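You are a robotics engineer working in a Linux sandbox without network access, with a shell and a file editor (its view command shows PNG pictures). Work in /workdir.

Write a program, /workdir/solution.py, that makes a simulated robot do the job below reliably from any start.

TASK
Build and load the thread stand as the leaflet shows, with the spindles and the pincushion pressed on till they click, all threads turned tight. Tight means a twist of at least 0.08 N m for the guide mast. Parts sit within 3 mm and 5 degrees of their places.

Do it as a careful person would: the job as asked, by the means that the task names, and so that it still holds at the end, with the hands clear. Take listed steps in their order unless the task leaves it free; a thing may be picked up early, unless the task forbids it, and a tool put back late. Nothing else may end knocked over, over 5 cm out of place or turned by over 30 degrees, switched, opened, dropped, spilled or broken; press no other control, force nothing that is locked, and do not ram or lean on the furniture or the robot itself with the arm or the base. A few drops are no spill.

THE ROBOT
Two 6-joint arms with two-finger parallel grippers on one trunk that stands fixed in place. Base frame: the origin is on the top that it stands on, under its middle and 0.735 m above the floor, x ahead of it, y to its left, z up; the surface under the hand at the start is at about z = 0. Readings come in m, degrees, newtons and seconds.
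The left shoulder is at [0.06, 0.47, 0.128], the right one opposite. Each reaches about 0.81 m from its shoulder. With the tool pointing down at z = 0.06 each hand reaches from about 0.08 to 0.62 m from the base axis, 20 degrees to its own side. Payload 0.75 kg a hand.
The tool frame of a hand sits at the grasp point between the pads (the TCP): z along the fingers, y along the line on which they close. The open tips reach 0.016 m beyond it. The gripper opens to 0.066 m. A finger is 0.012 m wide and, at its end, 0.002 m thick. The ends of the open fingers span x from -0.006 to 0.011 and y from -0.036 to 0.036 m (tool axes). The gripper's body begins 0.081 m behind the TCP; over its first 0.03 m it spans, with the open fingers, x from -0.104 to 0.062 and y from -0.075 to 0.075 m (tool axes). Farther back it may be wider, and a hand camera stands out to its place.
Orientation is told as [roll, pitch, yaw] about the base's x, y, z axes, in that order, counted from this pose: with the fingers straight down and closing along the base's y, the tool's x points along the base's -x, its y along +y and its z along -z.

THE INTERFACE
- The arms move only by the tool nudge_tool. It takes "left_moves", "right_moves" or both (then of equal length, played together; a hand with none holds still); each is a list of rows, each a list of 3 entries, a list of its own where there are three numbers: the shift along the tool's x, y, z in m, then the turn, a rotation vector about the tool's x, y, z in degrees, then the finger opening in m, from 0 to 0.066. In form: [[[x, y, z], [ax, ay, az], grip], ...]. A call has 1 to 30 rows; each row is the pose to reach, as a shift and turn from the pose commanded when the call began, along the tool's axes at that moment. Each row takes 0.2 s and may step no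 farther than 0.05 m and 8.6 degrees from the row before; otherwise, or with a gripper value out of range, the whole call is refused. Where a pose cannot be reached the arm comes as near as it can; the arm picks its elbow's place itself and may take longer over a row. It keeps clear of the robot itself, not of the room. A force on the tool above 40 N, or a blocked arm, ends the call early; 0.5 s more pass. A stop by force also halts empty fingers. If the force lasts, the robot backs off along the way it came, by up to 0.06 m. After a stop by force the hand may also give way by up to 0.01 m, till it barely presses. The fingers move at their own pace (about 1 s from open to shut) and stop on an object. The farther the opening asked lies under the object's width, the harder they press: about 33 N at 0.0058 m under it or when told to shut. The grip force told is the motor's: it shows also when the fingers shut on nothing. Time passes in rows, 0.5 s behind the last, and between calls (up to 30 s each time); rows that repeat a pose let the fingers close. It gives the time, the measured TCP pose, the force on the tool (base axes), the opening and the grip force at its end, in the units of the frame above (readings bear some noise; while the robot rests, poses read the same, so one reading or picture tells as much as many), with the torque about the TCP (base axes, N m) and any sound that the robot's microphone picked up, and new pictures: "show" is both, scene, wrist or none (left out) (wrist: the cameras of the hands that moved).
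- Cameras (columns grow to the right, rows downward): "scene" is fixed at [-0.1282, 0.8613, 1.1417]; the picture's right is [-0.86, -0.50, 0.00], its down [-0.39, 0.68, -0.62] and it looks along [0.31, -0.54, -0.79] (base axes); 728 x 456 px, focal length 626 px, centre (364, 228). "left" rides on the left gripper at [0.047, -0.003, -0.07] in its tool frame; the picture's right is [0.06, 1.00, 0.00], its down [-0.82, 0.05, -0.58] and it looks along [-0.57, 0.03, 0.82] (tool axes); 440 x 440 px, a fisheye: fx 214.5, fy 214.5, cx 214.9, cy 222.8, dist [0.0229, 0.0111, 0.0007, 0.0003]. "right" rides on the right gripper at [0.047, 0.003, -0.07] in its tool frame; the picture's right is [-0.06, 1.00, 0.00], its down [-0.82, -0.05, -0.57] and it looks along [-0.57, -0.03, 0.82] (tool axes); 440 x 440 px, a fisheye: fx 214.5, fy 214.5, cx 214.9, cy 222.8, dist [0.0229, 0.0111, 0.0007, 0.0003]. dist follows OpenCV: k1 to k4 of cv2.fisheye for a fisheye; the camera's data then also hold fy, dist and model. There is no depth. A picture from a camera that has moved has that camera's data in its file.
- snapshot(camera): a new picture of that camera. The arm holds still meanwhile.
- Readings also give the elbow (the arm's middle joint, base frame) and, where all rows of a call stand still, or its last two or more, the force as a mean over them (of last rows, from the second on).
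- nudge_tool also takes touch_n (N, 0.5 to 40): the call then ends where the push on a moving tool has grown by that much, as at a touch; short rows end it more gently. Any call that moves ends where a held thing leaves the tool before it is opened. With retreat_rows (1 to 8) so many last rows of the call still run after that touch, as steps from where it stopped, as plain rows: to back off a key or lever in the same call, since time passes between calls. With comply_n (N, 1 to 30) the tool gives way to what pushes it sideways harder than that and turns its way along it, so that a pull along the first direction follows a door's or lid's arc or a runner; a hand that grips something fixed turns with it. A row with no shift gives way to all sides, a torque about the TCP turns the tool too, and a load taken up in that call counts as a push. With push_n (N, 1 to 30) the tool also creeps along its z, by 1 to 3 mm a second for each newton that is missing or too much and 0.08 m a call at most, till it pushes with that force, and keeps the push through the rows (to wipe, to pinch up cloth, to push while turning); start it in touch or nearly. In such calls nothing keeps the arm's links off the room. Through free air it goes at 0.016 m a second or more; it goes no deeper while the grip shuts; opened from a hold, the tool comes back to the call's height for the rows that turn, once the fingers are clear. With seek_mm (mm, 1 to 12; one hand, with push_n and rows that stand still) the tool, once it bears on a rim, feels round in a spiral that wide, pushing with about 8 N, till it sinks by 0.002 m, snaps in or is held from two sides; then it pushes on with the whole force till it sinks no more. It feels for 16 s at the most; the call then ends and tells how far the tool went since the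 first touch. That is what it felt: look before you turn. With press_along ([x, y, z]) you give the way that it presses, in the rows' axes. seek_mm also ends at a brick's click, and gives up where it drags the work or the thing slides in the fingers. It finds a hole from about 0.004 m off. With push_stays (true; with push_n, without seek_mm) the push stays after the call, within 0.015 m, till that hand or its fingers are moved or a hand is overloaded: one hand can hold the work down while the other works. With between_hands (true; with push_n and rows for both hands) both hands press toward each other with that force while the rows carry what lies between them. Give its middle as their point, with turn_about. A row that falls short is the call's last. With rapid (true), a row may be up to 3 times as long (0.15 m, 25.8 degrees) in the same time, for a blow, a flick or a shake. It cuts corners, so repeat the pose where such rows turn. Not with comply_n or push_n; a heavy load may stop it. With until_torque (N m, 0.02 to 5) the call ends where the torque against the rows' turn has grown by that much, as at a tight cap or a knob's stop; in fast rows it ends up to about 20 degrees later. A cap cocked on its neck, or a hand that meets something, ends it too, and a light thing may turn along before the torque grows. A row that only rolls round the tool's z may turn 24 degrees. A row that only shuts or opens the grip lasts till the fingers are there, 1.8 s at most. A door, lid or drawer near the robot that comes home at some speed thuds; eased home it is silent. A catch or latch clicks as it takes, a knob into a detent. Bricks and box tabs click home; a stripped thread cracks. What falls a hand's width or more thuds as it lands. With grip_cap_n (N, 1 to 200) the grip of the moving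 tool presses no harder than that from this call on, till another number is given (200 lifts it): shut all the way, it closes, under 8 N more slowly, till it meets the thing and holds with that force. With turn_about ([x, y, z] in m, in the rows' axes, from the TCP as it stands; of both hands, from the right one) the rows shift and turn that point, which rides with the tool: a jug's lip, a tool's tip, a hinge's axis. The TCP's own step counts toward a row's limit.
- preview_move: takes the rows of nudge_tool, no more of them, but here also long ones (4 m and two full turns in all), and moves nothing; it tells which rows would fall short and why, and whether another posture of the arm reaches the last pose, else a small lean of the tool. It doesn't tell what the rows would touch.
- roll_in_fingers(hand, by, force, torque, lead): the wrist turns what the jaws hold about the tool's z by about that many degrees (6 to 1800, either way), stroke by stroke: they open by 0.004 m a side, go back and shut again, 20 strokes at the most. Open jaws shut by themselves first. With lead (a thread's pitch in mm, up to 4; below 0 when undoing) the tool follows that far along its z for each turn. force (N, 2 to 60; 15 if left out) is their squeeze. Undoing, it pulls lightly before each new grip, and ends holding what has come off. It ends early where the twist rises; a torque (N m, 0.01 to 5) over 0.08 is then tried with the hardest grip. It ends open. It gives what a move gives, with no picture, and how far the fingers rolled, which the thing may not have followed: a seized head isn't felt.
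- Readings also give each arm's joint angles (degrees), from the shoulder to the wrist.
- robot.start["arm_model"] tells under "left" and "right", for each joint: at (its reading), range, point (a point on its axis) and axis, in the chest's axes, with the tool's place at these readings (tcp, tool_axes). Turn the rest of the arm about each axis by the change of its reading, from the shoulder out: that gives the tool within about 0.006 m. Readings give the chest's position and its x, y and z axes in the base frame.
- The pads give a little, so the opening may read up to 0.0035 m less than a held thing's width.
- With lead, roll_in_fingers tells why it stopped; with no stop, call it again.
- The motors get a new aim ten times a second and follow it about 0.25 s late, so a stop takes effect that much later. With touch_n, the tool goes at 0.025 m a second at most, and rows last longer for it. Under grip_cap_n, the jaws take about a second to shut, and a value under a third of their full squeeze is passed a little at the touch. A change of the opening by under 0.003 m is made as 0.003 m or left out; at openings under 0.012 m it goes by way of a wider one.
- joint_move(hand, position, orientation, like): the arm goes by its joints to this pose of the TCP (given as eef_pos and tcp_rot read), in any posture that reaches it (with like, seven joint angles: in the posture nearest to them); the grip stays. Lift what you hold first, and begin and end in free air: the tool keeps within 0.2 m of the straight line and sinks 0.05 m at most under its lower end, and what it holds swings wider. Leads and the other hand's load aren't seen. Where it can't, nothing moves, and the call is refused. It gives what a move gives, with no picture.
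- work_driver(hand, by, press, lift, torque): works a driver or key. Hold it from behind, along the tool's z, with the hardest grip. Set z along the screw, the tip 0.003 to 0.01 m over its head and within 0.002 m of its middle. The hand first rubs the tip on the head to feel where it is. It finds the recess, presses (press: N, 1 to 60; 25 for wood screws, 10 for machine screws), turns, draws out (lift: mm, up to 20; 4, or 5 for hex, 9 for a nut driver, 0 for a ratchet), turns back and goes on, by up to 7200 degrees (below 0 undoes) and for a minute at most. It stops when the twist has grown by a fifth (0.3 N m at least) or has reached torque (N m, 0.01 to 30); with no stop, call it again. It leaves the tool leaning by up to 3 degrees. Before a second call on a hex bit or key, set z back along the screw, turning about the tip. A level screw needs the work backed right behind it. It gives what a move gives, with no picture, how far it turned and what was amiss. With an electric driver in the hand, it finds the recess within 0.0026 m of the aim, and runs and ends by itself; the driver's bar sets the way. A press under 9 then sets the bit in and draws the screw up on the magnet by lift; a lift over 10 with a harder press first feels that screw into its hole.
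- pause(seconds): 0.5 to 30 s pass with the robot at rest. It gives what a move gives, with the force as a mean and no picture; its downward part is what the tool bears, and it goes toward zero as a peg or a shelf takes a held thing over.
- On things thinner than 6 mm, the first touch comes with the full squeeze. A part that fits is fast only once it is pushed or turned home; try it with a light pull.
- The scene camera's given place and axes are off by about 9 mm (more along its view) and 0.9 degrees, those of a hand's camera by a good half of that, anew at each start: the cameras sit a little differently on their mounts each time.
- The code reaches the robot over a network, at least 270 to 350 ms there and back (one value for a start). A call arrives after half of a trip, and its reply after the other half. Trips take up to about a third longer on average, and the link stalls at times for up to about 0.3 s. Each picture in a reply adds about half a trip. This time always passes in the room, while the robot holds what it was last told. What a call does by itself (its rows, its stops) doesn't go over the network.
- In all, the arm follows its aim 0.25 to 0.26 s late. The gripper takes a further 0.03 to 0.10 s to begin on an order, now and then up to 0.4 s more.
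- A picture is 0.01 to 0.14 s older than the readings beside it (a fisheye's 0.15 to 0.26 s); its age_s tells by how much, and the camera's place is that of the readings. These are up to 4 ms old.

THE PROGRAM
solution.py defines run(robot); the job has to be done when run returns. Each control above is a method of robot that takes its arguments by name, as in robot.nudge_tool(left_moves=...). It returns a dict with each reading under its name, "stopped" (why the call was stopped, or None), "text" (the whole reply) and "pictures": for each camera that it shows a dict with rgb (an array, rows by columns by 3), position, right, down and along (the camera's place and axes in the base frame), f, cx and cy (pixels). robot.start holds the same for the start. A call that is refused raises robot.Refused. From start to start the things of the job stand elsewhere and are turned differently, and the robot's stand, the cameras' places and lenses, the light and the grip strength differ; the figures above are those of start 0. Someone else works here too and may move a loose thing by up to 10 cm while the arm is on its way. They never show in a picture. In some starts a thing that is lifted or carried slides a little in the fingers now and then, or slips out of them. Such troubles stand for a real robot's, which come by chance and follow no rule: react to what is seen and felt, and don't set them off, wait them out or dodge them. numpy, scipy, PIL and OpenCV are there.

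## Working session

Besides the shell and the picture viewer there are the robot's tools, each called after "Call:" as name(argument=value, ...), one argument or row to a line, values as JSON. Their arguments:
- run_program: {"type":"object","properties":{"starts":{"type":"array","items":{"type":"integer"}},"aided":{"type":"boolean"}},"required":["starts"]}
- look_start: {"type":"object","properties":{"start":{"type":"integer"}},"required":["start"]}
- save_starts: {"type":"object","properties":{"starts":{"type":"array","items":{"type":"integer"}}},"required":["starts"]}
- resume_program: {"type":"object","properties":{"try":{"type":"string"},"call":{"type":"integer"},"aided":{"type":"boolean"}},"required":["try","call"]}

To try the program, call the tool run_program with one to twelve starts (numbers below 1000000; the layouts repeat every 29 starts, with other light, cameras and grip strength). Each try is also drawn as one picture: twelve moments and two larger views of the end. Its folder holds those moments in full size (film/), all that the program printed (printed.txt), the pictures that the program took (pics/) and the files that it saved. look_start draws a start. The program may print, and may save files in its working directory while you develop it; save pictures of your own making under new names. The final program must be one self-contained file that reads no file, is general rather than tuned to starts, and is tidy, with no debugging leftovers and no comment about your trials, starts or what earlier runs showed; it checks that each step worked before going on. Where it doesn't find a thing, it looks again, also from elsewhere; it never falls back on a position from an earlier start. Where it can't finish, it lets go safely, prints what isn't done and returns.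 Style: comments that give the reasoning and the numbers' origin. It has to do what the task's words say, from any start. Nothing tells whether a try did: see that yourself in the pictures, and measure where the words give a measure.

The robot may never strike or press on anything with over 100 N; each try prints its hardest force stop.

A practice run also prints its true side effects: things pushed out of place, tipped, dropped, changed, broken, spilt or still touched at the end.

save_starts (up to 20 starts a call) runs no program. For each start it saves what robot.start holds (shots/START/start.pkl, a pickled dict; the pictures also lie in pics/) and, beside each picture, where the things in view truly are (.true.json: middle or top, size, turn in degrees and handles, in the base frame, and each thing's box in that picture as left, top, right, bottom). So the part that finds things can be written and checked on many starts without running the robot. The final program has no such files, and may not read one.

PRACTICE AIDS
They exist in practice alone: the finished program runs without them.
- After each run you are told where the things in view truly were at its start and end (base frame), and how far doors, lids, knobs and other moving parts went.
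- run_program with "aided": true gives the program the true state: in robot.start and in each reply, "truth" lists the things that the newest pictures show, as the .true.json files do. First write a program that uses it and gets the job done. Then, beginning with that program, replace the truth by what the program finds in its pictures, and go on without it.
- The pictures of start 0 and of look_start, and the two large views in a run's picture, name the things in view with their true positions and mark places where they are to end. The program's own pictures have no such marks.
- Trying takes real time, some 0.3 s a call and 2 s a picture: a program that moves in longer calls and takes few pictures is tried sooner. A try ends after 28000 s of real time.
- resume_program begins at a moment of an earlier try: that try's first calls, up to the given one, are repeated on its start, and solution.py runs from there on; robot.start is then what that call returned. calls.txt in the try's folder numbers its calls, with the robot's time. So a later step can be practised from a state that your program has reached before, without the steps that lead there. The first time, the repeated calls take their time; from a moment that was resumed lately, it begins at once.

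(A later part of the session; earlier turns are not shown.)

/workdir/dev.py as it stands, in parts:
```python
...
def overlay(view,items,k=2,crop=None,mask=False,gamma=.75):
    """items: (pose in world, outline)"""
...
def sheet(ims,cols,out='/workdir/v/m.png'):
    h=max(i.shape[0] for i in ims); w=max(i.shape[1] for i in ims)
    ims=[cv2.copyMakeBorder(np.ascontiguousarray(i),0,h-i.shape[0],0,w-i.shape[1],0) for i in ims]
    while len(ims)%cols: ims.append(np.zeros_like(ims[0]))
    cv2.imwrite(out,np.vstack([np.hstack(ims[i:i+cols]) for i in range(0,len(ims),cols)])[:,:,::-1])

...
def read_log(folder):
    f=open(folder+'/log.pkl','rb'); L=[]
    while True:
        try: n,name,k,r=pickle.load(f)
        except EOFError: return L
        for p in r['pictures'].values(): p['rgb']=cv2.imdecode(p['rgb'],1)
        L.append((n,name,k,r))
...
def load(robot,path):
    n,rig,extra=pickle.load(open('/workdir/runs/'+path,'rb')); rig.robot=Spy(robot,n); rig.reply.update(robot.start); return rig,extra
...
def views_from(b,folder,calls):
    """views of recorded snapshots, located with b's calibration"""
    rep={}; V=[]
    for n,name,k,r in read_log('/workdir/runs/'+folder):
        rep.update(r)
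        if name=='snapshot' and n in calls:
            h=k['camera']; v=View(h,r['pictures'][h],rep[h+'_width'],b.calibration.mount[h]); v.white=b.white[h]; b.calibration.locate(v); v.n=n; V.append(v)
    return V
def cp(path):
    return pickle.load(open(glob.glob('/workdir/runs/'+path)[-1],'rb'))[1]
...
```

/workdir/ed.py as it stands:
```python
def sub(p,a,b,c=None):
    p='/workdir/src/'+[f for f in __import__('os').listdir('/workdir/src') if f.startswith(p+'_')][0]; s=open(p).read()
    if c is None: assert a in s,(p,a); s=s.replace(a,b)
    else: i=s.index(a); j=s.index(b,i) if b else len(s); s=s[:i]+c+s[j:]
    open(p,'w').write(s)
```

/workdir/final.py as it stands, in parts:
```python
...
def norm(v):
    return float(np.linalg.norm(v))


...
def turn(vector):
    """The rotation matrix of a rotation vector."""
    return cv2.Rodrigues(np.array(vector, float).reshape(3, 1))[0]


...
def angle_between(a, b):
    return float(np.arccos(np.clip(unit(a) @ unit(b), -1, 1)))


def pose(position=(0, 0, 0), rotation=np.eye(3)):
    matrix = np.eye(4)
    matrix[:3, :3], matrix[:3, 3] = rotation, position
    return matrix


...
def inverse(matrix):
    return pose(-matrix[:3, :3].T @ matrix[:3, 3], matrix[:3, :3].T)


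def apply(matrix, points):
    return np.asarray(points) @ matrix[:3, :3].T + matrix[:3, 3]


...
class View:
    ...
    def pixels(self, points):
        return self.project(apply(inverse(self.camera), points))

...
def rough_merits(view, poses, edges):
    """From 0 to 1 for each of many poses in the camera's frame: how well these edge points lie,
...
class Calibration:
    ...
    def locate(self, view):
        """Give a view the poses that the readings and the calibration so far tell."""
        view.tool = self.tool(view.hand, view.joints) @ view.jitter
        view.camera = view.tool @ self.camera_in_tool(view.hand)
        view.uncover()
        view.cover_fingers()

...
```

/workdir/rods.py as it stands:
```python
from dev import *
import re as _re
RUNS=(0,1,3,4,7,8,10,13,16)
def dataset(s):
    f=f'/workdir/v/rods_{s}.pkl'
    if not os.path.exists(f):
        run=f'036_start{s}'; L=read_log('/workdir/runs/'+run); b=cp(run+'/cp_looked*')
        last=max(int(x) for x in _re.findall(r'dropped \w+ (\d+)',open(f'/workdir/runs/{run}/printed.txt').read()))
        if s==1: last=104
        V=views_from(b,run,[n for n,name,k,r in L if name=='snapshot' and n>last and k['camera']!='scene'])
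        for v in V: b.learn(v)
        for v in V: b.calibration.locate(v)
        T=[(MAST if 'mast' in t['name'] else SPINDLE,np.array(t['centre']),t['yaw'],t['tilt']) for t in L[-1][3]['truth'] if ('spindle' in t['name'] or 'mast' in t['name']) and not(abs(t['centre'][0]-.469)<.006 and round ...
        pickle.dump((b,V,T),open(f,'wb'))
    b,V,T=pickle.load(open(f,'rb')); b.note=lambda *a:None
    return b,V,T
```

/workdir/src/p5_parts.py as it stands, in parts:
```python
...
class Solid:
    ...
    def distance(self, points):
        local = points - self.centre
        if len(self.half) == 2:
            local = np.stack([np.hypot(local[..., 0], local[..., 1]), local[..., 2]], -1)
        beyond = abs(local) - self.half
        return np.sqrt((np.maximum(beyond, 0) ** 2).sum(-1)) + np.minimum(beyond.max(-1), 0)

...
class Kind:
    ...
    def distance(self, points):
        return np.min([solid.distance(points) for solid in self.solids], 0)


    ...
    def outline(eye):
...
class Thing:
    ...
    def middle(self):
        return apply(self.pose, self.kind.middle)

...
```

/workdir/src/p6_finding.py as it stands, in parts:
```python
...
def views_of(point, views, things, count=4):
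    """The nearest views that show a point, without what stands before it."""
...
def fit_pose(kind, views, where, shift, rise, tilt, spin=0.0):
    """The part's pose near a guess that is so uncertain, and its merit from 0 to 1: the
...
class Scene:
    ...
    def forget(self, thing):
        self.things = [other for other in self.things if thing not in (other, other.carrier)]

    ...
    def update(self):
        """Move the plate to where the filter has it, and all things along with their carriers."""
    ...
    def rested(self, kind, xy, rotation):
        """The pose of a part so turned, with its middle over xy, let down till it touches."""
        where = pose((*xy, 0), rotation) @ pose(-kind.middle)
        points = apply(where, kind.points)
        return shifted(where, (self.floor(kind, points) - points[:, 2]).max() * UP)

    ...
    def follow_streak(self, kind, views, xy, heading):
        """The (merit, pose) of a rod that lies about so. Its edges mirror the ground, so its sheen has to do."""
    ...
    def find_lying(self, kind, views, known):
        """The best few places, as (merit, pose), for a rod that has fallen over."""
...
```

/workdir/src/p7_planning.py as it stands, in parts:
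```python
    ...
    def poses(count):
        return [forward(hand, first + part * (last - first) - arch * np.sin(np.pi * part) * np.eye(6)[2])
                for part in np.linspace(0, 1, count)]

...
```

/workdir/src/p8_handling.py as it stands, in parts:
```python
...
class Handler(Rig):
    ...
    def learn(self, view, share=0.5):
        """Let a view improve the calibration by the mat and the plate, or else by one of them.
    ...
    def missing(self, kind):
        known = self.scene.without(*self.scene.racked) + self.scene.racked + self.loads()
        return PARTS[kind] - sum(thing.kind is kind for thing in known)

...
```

```bash
cd /workdir && cat > rods2.py <<'EOF'
from rods import *
# (start, checkpoint, first call, last call)
CASES=[(1,'trouble0_124',124,200),(1,'trouble1_256',256,264),(1,'trouble1_272',272,284),(3,'trouble0_116',116,130),(3,'trouble1_429',429,490),(4,'trouble0_121',121,135),(4,'trouble1_285',285,350),(4,'trouble3_386',386,420),
 (7,'trouble1_251',251,262),(8,'trouble0_188',188,200),(8,'trouble1_269',269,279),(10,'trouble1_182',182,200),(13,'trouble0_148',148,165),(13,'trouble4_470',470,490),(0,'trouble4_523',523,540),(8,'trouble3_340',340,351),(10,'trouble3_285',285,312)]
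def case(i):
    s,c,a,z=CASES[i]; f=f'/workdir/v/rods37_{i}.pkl'
    if not os.path.exists(f):
        run=f'037_start{s}'; L=read_log('/workdir/runs/'+run); b=cp(run+'/cp_'+c+'*'); w={}; calls=[]
        for n,name,k,r in L:
            w.update(r)
            if name=='snapshot' and a<n<=z and k['camera']!='scene' and w[k['camera']+'_width']>.06: calls.append(n)
        V=views_from(b,run,calls[:8]); b.note=lambda *a:None
        for v in V: b.learn(v)
        for v in V: b.calibration.locate(v)
        T={}
        for n,name,k,r in L:
            if calls[0]<=n<=calls[:8][-1]:
                for t in r.get('truth',()):
                    if ('spindle' in t['name'] or 'mast' in t['name']) and t['tilt']>3: T[t['name']]=(MAST if 'mast' in t['name'] else SPINDLE,np.array(t['centre']),t['yaw'],t['tilt'])
        del b.note; pickle.dump((b,V,list(T.values())),open(f,'wb'))
    b,V,T=pickle.load(open(f,'rb')); b.note=lambda *a:None
    return b,V,T
def old(s):
    b,V,T=dataset(s); b.scene.racked=[]; b.scene.false_leads=[]; return b,V,T
if __name__=='__main__':
    for i in range(len(CASES)):
        try: b,V,T=case(i); print(i,CASES[i],len(V),[(k.name,np.int32(c*1e3).tolist(),t) for k,c,y,t in T])
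        except Exception as e: print(i,e)
EOF
python3 rods2.py
cat > t119.py <<'EOF'
from rods2 import *
ims=[]
for name,(b,V,T) in [(f'c{i}',case(i)) for i in range(15)]+[(f'o{s}',old(s)) for s in RUNS]:
    sc=b.scene
    for kind,c,y,tilt in T:
        if tilt<50: continue
        known=[t for t in sc.things if t.kind not in (PLATE,POST,FOOT)]
        near=views_of(c,V,known,2)
        cands=[sc.follow_streak(kind,near,c[:2],h) for h in DEG*np.arange(0,180,20)]
        m,where=max(cands,key=lambda e:e[0]); out=[]
        for way in where,where@pose(2*kind.middle,turn(np.pi*EX)):
            offs=np.arange(-.024,.025,.002); tot=0
            P=np.array([way@pose((0,a,o)) for o in offs for a in(-.0015,0,.0015)])
            for v in near:
                E=kind.outline(apply(inverse(way),v.camera[:3,3])); E=E[abs(E[:,2]-kind.middle[2])>kind.middle[2]-.02]
                tot=tot+rough_merits(v,inverse(v.camera)@P,E)/len(near)
            best=P[tot.argmax()]; out.append((tot.max(),best))
        m2,best=max(out,key=lambda e:e[0]); err=lambda W:(inverse(W)[:3,:3]@(apply(W,kind.middle)-c))[1:]*1e3
        print(name,kind.name,len(near),'streak %.2f'%m,err(where),'ends %.2f/%.2f'%(m2,min(o[0] for o in out)),err(best),flush=True)
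        if kind is MAST: 
            im=np.ascontiguousarray(overlay(near[0],[(best,kind.outline)],k=1.4,crop=(*near[0].pixels(c),100))); cv2.putText(im,name,(3,16),0,.55,(255,255,0),2); ims.append(im)
sheet(ims,5)
EOF
python3 t119.py
```

```text
0 (1, 'trouble0_124', 124, 200) 8 [('mast', [475, 550, 11], 94)]
1 (1, 'trouble1_256', 256, 264) 2 [('mast', [475, 551, 11], 94)]
2 (1, 'trouble1_272', 272, 284) 2 [('mast', [475, 551, 11], 94)]
3 (3, 'trouble0_116', 116, 130) 4 [('mast', [437, 320, 38], 84)]
4 (3, 'trouble1_429', 429, 490) 8 [('mast', [439, 321, 38], 84)]
5 (4, 'trouble0_121', 121, 135) 4 [('mast', [293, 222, 30], 90)]
6 (4, 'trouble1_285', 285, 350) 8 [('mast', [127, 123, 7], 90)]
7 (4, 'trouble3_386', 386, 420) 8 [('spindle', [451, 254, 35], 90), ('mast', [127, 123, 7], 90)]
8 (7, 'trouble1_251', 251, 262) 2 [('mast', [370, 185, 16], 90)]
9 (8, 'trouble0_188', 188, 200) 3 [('mast', [428, 436, 12], 94)]
10 (8, 'trouble1_269', 269, 279) 2 [('mast', [428, 436, 12], 94)]
11 (10, 'trouble1_182', 182, 200) 4 [('mast', [421, 261, 16], 90)]
12 (13, 'trouble0_148', 148, 165) 4 [('mast', [423, 235, 16], 90)]
13 (13, 'trouble4_470', 470, 490) 4 [('spindle', [335, 162, 27], 90)]
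14 (0, 'trouble4_523', 523, 540) 4 [('spindle', [335, 158, 27], 90)]
15 (8, 'trouble3_340', 340, 351) 4 [('spindle', [278, 259, 61], 24), ('mast', [428, 436, 12], 94)]
16 (10, 'trouble3_285', 285, 312) 8 [('spindle', [243, 172, 58], 6), ('mast', [420, 260, 16], 90)]
c0 mast 2 streak 0.29 [ -4.29 -18.66] ends 0.50/0.35 [ 5.79 10.66]
c1 mast 2 streak 0.84 [ -3.24 -11.18] ends 0.63/0.62 [-4.74 -9.18]
c2 mast 2 streak 0.81 [ -4.11 -11.25] ends 0.58/0.54 [-5.61 -7.25]
c3 mast 2 streak 0.88 [0.   0.17] ends 0.73/0.52 [1.5  0.17]
c4 mast 2 streak 0.80 [-1.56  2.41] ends 0.75/0.57 [ 3.06 -0.41]
c5 mast 2 streak 0.90 [1.84 3.11] ends 0.73/0.56 [3.34 7.11]
c6 mast 2 streak 0.53 [ 6.07 -5.93] ends 0.62/0.54 [ 4.57 -5.93]
c7 spindle 2 streak 0.80 [ 5.58 -3.55] ends 0.76/0.76 [ 5.58 -3.55]
c7 mast 2 streak 0.64 [ 7. -9.] ends 0.58/0.43 [ 5.5 -5. ]
c8 mast 2 streak 0.86 [0.98 1.51] ends 0.65/0.53 [-2.48  2.49]
c9 mast 2 streak 0.71 [ -3.31 -12.35] ends 0.67/0.66 [-4.81 -0.35]
c10 mast 2 streak 0.78 [-4.13 -9.36] ends 0.59/0.58 [4.13 3.36]
c11 mast 2 streak 0.88 [ 2.34 -7.34] ends 0.72/0.57 [ 0.84 -5.34]
c12 mast 2 streak 0.89 [3.34 9.19] ends 0.79/0.62 [-3.34 -9.19]
c13 spindle 2 streak 0.89 [-1.65  7.48] ends 0.90/0.86 [-1.65  7.48]
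c14 spindle 2 streak 0.90 [-1.98  1.18] ends 0.79/0.78 [-1.98  1.18]
o0 mast 2 streak 0.57 [ 1.4  10.76] ends 0.57/0.48 [ 0.1  -4.76]
o1 spindle 2 streak 0.44 [-6.58 -4.12] ends 0.60/0.58 [5.08 6.12]
o1 mast 2 streak 0.72 [ -3.52 -10.3 ] ends 0.61/0.54 [-5.02 -6.3 ]
o3 spindle 2 streak 0.83 [-3.02 -1.57] ends 0.82/0.79 [-3.02 -1.57]
o3 spindle 2 streak 0.78 [-0.11  3.  ] ends 0.81/0.77 [ 1.61 -3.  ]
o3 mast 2 streak 0.82 [3.98 0.3 ] ends 0.55/0.54 [-3.98 -0.3 ]
o4 spindle 2 streak 0.78 [-3.57 -6.25] ends 0.80/0.67 [-2.07 -6.25]
o4 spindle 2 streak 0.78 [ 5.83 -3.21] ends 0.86/0.83 [-5.83  1.21]
o7 spindle 2 streak 0.79 [-2.    0.11] ends 0.83/0.78 [-0.5   0.11]
o7 spindle 2 streak 0.84 [1.   0.04] ends 0.74/0.65 [-1.    1.96]
o7 mast 2 streak 0.88 [0.99 0.24] ends 0.91/0.65 [-2.49 -0.24]
o8 spindle 2 streak 0.71 [-4.45 -0.51] ends 0.67/0.56 [5.95 0.51]
o8 spindle 2 streak 0.33 [-2.21  4.36] ends 0.57/0.47 [ 3.71 -2.36]
o8 mast 2 streak 0.87 [-5.42  2.39] ends 0.60/0.51 [ 5.42 -2.39]
o10 spindle 2 streak 0.83 [ 2.   -1.61] ends 0.72/0.72 [ 2.   -1.61]
o10 spindle 2 streak 0.92 [ 0.22 -4.49] ends 0.86/0.82 [-0.22  4.49]
o13 spindle 2 streak 0.78 [5.05 4.44] ends 0.79/0.74 [3.55 4.44]
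o13 spindle 2 streak 0.83 [11.    0.19] ends 0.69/0.61 [11.    2.19]
o13 mast 2 streak 0.90 [-1.23  5.98] ends 0.67/0.59 [ 1.23 -7.98]
o16 spindle 2 streak 0.59 [-1.06 -7.44] ends 0.68/0.66 [2.56 3.44]
o16 spindle 2 streak 0.48 [-5.1  -5.91] ends 0.61/0.59 [-6.6   0.09]
o16 mast 2 streak 0.79 [-3.45 -0.49] ends 0.69/0.51 [3.45 0.49]
```

View /workdir/v/m.png

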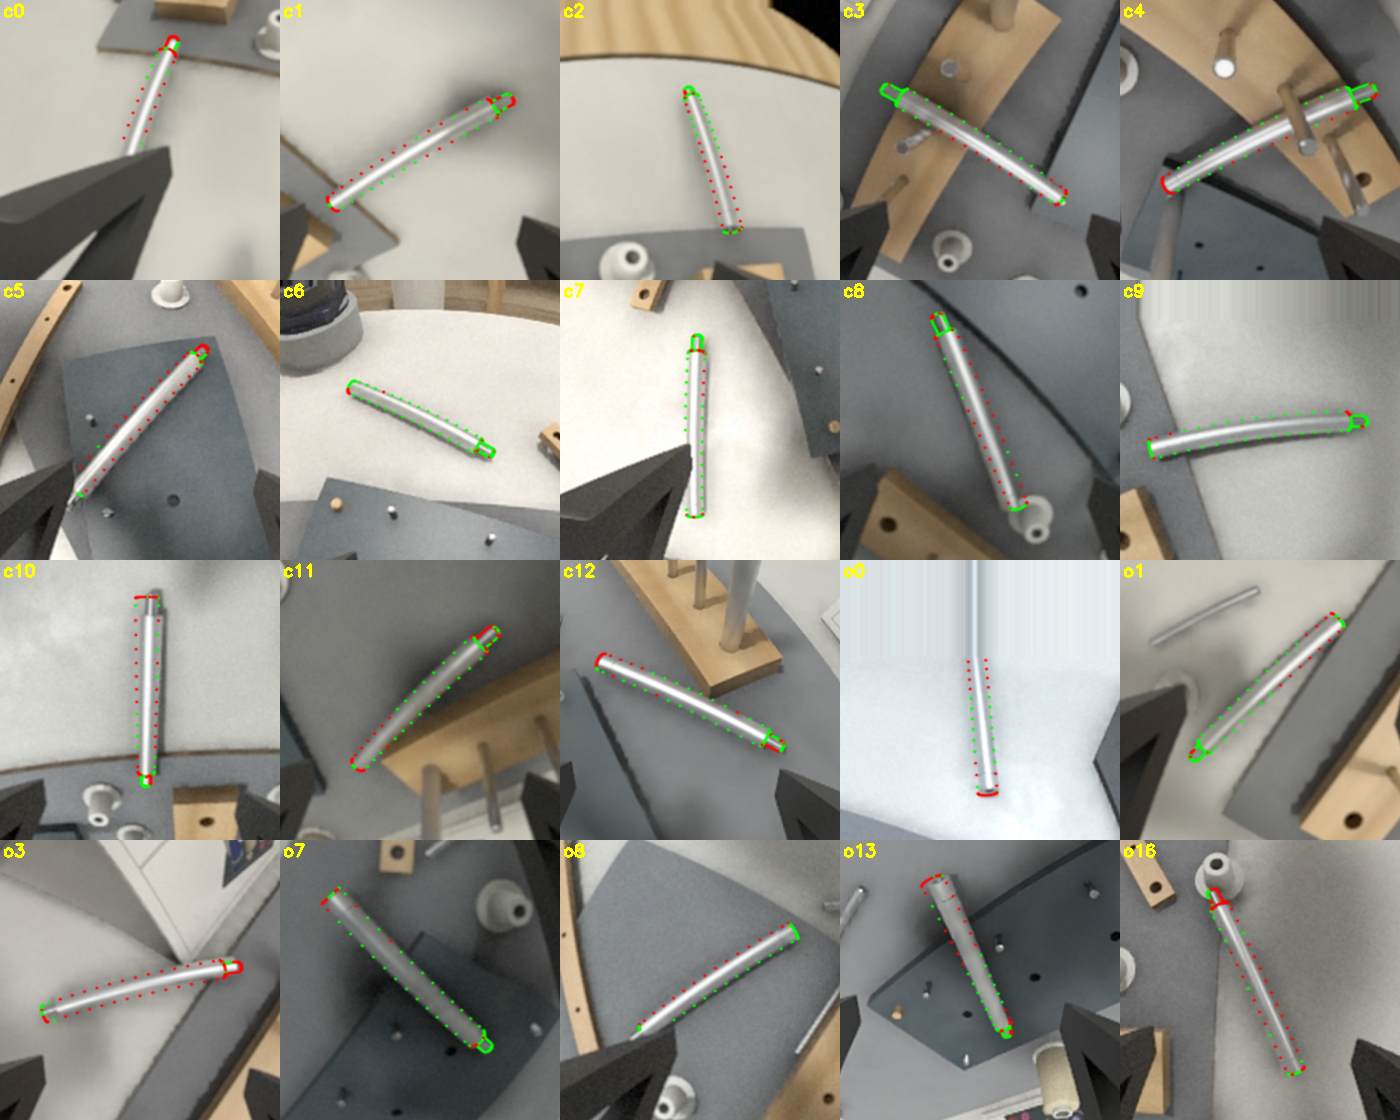

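```bash
cd /workdir && cat > e9.py <<'EOF'
from ed import sub
sub('p6','''def evidence(kind, view):''','''def best_of(kind, views, poses, margin=np.inf):
    """Of many poses near the first, the one at which a rod's edges within this margin of its ends fit best,
    as (merit, pose)."""
    merits = np.zeros(len(poses))
    for view in views:
        edges = kind.outline(apply(inverse(poses[0]), view.camera[:3, 3]))
        edges = edges[abs(edges[:, 2] - kind.middle[2]) > kind.middle[2] - margin]
        merits += rough_merits(view, inverse(view.camera) @ poses, edges) / len(views)
    return merits.max(), poses[merits.argmax()]


def right_way_round(kind, views, where):
    """The pose of a lying rod, or the one with its ends changed. A mast's ends differ in their edges. A
    spindle's are alike, so the one that points to the nearer shoulder is taken for its top."""
    ways = where, where @ pose(2 * kind.middle, turn(np.pi * EX))
    if kind is SPINDLE:
        return max(ways, key=lambda way: min(list(SHOULDER.values()) - where[:3, 3], key=norm) @ way[:3, 2])
    slides = np.array([pose(MM * np.array([0, aside, along])) for aside in (0, -1.5, 1.5) for along in range(-16, 17, 2)])
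    return max((best_of(kind, views, way @ slides, 0.02) for way in ways), key=lambda entry: entry[0])[1]


def evidence(kind, view):''')
sub('p6','''        return merits.max() - 0.05, where  # other streaks reach 0.5
''','''        return merits.max() - 0.05, right_way_round(kind, views, where)  # other streaks reach 0.5
''')
sub('p6','''            near = views_of(np.r_[xy, 0.02], views, known)
''','''            votes[kind.distance''','''            found.append(self.follow_streak(kind, views_of(np.r_[xy, 0.02], views, known), xy, heading))
''')
sub('p6','''    def find(self, kind, views, count=1):''','''    def find_leaning(self, views, known):
        """For each free hole in the plate, the (merit, pose) of a spindle that has dropped into it.
        It leans by 8 degrees at the hole's bottom, and by more if it is stuck higher up."""
        tilts = [tilt for tilt in sorted(DEG * np.mgrid[-27:28:1.5, -27:28:1.5, 0:1].reshape(3, -1).T, key=norm) if norm(tilt) < 27 * DEG]
        leans = np.array([pose(rotation=turn(tilt)) @ pose(-SPINDLE_DEPTH / max(1, norm(tilt) / (8 * DEG)) * UP) for tilt in tilts])
        for hole in HOLES:
            mouth = self.plate.pose @ pose(hole)
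            near = views_of(apply(mouth, 0.03 * UP), views, known)
            if all(thing.distance(apply(mouth, 0.005 * UP)) > 0 for thing in known):
                yield fit_pose(SPINDLE, near, best_of(SPINDLE, near, mouth @ leans)[1], 0.001, 0.0015, DEG)[::-1]

    def find(self, kind, views, count=1):''')
sub('p6','''            found, tries, size = self.find_lying(kind, views, known), 8, 0.011
''','''            found, tries, size = self.find_lying(kind, views, known), 8, 0.011
            found += self.find_leaning(views, known) if kind is SPINDLE else ()
''')
sub('p6','''            guesses.insert(0, (self.rested(kind, xy, last[:3, :3]), 2 * DEG, 0.01))
''','''            guesses.insert(0, (last if kind is SPINDLE else self.rested(kind, xy, last[:3, :3]), 2 * DEG, 0.01))
''')
sub('p9','''SPINDLE_DEPTH, SPINDLE_HEIGHT, MAST_SHOULDER = 0.010, 0.080, 0.136
''','')
sub('p5','''RODS = (MAST, SPINDLE)
''','''RODS = (MAST, SPINDLE)
MAST_SHOULDER = 0.136  # where its pin begins
SPINDLE_DEPTH, SPINDLE_HEIGHT = 0.010, 0.080  # how far it goes into the plate, and stands out of it
''')
sub('p9','''        if (self.missing(step.kind) > 0 and number not in self.mounted and lost_at is not None
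                and norm(''','''        if (step.kind is not SPINDLE and self.missing(step.kind) > 0 and number not in self.mounted and lost_at is not None
                and norm(''')
sub('p9','''        # A part that was lost over its place may have fallen into it.''','''        # A part that was lost over its place may have fallen onto it; a spindle would lean there, and is sought.''')
EOF
python3 e9.py; cat > t120.py <<'EOF'
from rods2 import *
for i in (15,16,7,13,14,0,5,11):
    b,V,T=case(i); sc=b.scene
    for t in [t for t in sc.all(SPINDLE) if t.carrier is sc.plate and i in(15,16)]: sc.forget(t)
    known=[t for t in sc.things if t.kind not in (PLATE,POST,FOOT)]
    for n in (1,2,len(V)):
        t0=time.time()
        print(i,n,[('%.2f'%m,np.int32(apply(w,SPINDLE.middle)*1e3).tolist(),int(angle_between(w[:3,2],UP)/DEG)) for m,w in sc.find_leaning(V[:n],known)],'%.1fs'%(time.time()-t0))
    print('   truth',[(k.name,np.int32(c*1e3).tolist(),t) for k,c,y,t in T])
EOF
python3 t120.py
```

```text
15 1 [('0.67', [283, 257, 60], 21), ('0.32', [268, 171, 60], 14), ('0.29', [268, 114, 61], 17)] 0.2s
15 2 [('0.70', [284, 259, 58], 22), ('0.44', [268, 170, 62], 14), ('0.29', [268, 114, 61], 17)] 0.3s
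15 4 [('0.72', [284, 259, 58], 23), ('0.47', [268, 169, 61], 12), ('0.29', [268, 114, 61], 17)] 0.4s
   truth [('spindle', [278, 259, 61], 24), ('mast', [428, 436, 12], 94)]
16 1 [('0.56', [240, 163, 60], 12), ('0.36', [289, 136, 59], 14), ('0.62', [377, 107, 62], 27)] 0.2s
16 2 [('0.63', [241, 168, 58], 5), ('0.42', [304, 150, 59], 18), ('0.62', [377, 107, 62], 27)] 0.3s
16 8 [('0.60', [241, 168, 58], 6), ('0.47', [308, 128, 61], 19), ('0.48', [351, 95, 63], 19)] 0.7s
   truth [('spindle', [243, 172, 58], 6), ('mast', [420, 260, 16], 90)]
7 1 [('0.52', [311, 236, 60], 23), ('0.47', [270, 155, 61], 23), ('0.00', [265, 102, 57], 0)] 0.1s
7 2 [('0.29', [283, 248, 60], 23), ('0.55', [265, 171, 62], 22), ('0.54', [273, 114, 61], 19)] 0.3s
7 8 [('0.30', [284, 248, 62], 25), ('0.40', [270, 176, 63], 20), ('0.31', [254, 102, 63], 18)] 0.6s
   truth [('spindle', [451, 254, 35], 90), ('mast', [127, 123, 7], 90)]
13 1 [('0.58', [302, 184, 60], 24), ('0.48', [284, 124, 63], 20)] 0.1s
13 2 [('0.56', [304, 182, 60], 26), ('0.45', [281, 119, 61], 17)] 0.3s
13 4 [('0.39', [304, 183, 62], 26), ('0.35', [269, 118, 60], 25)] 0.4s
   truth [('spindle', [335, 162, 27], 90)]
14 1 [('0.39', [308, 139, 60], 22), ('0.34', [310, 195, 61], 19)] 0.1s
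14 2 [('0.54', [288, 136, 61], 14), ('0.30', [311, 195, 62], 18)] 0.2s
14 4 [('0.34', [309, 139, 63], 23), ('0.48', [291, 214, 60], 24)] 0.5s
   truth [('spindle', [335, 158, 27], 90)]
0 1 [('0.00', [338, 76, 57], 0), ('0.00', [338, 144, 57], 0), ('0.00', [337, 212, 57], 0)] 0.0s
0 2 [('0.33', [338, 94, 60], 27), ('0.46', [320, 141, 60], 25), ('0.26', [333, 193, 61], 24)] 0.2s
0 8 [('0.43', [337, 58, 62], 25), ('0.41', [337, 162, 63], 26), ('0.35', [336, 194, 61], 25)] 0.6s
   truth [('mast', [475, 550, 11], 94)]
5 1 [('0.56', [313, 237, 62], 19), ('0.47', [281, 173, 60], 19), ('0.35', [277, 96, 60], 11)] 0.2s
5 2 [('0.42', [295, 229, 61], 15), ('0.47', [281, 173, 60], 19), ('0.35', [277, 96, 60], 11)] 0.3s
5 4 [('0.36', [299, 229, 58], 9), ('0.66', [280, 172, 58], 19), ('0.41', [266, 104, 59], 16)] 0.7s
   truth [('mast', [293, 222, 30], 90)]
11 1 [('0.00', [238, 171, 57], 0), ('0.34', [302, 147, 59], 14), ('0.23', [353, 120, 61], 20)] 0.2s
11 2 [('0.33', [224, 175, 59], 21), ('0.29', [301, 147, 61], 15), ('0.21', [352, 119, 62], 20)] 0.4s
11 4 [('0.33', [224, 175, 59], 21), ('0.49', [291, 150, 64], 18), ('0.26', [352, 120, 62], 20)] 0.4s
   truth [('mast', [421, 261, 16], 90)]
```

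```bash
cd /workdir && ls && wc -l src/*.py
```

```text
V.pkl
__pycache__
bak
build.py
cal.pkl
dev.py
dry.py
dryall.sh
e1.py
e2.py
e3.py
e4.py
e5.py
e6.py
e7.py
e8.py
e9.py
ed.py
exp_drop.py
final.py
found.pkl
geo.py
inhand025.pkl
jq.py
mont.py
parts025.pkl
pics
pk.py
rods.py
rods2.py
runs
shots
sol_main.py
solution.py
src
start0
surv.pkl
t1.py
t10.py
t100.py
t101.py
t102.py
t103.py
t104.py
t105.py
t106.py
t107.py
t108.py
t109.py
t11.py
t110.py
t111.py
t112.py
t113.py
t114.py
t115.py
t116.py
t117.py
t118.py
t119.py
t12.py
t120.py
t13.py
t14.py
t15.py
t16.py
t17.py
t18.py
t19.py
t2.py
t20.py
t21.py
t22.py
t23.py
t24.py
t25.py
t26.py
t27.py
t28.py
t29.py
t3.py
t30.py
t31.py
t32.py
t4.py
t40.py
t41.py
t42.py
t43.py
t44.py
t45.py
t46.py
t47.py
t48.py
t5.py
t50.py
t51.py
t52.py
t53.py
t54.py
t55.py
t56.py
t57.py
t58.py
t59.py
t6.py
t60.py
t61.py
t62.py
t63.py
t64.py
t65.py
t66.py
t67.py
t68.py
t69.py
t7.py
t70.py
t71.py
t72.py
t73.py
t74.py
t75.py
t76.py
t77.py
t78.py
t79.py
t8.py
t80.py
t81.py
t82.py
t83.py
t84.py
t85.py
t86.py
t87.py
t88.py
t89.py
t9.py
t90.py
t91.py
t92.py
t93.py
t94.py
t95.py
t96.py
t97.py
t98.py
tools_sum.py
tr.sh
v
vis.py
xp.py
     9 src/p0_head.py
   154 src/p1_geometry.py
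   244 src/p2_edges.py
    52 src/p2b_shapes.py
   175 src/p3_calibration.py
   183 src/p4_motion.py
   153 src/p5_parts.py
   429 src/p6_finding.py
   414 src/p7_planning.py
   451 src/p8_handling.py
   390 src/p9_job.py
  2654 total
```

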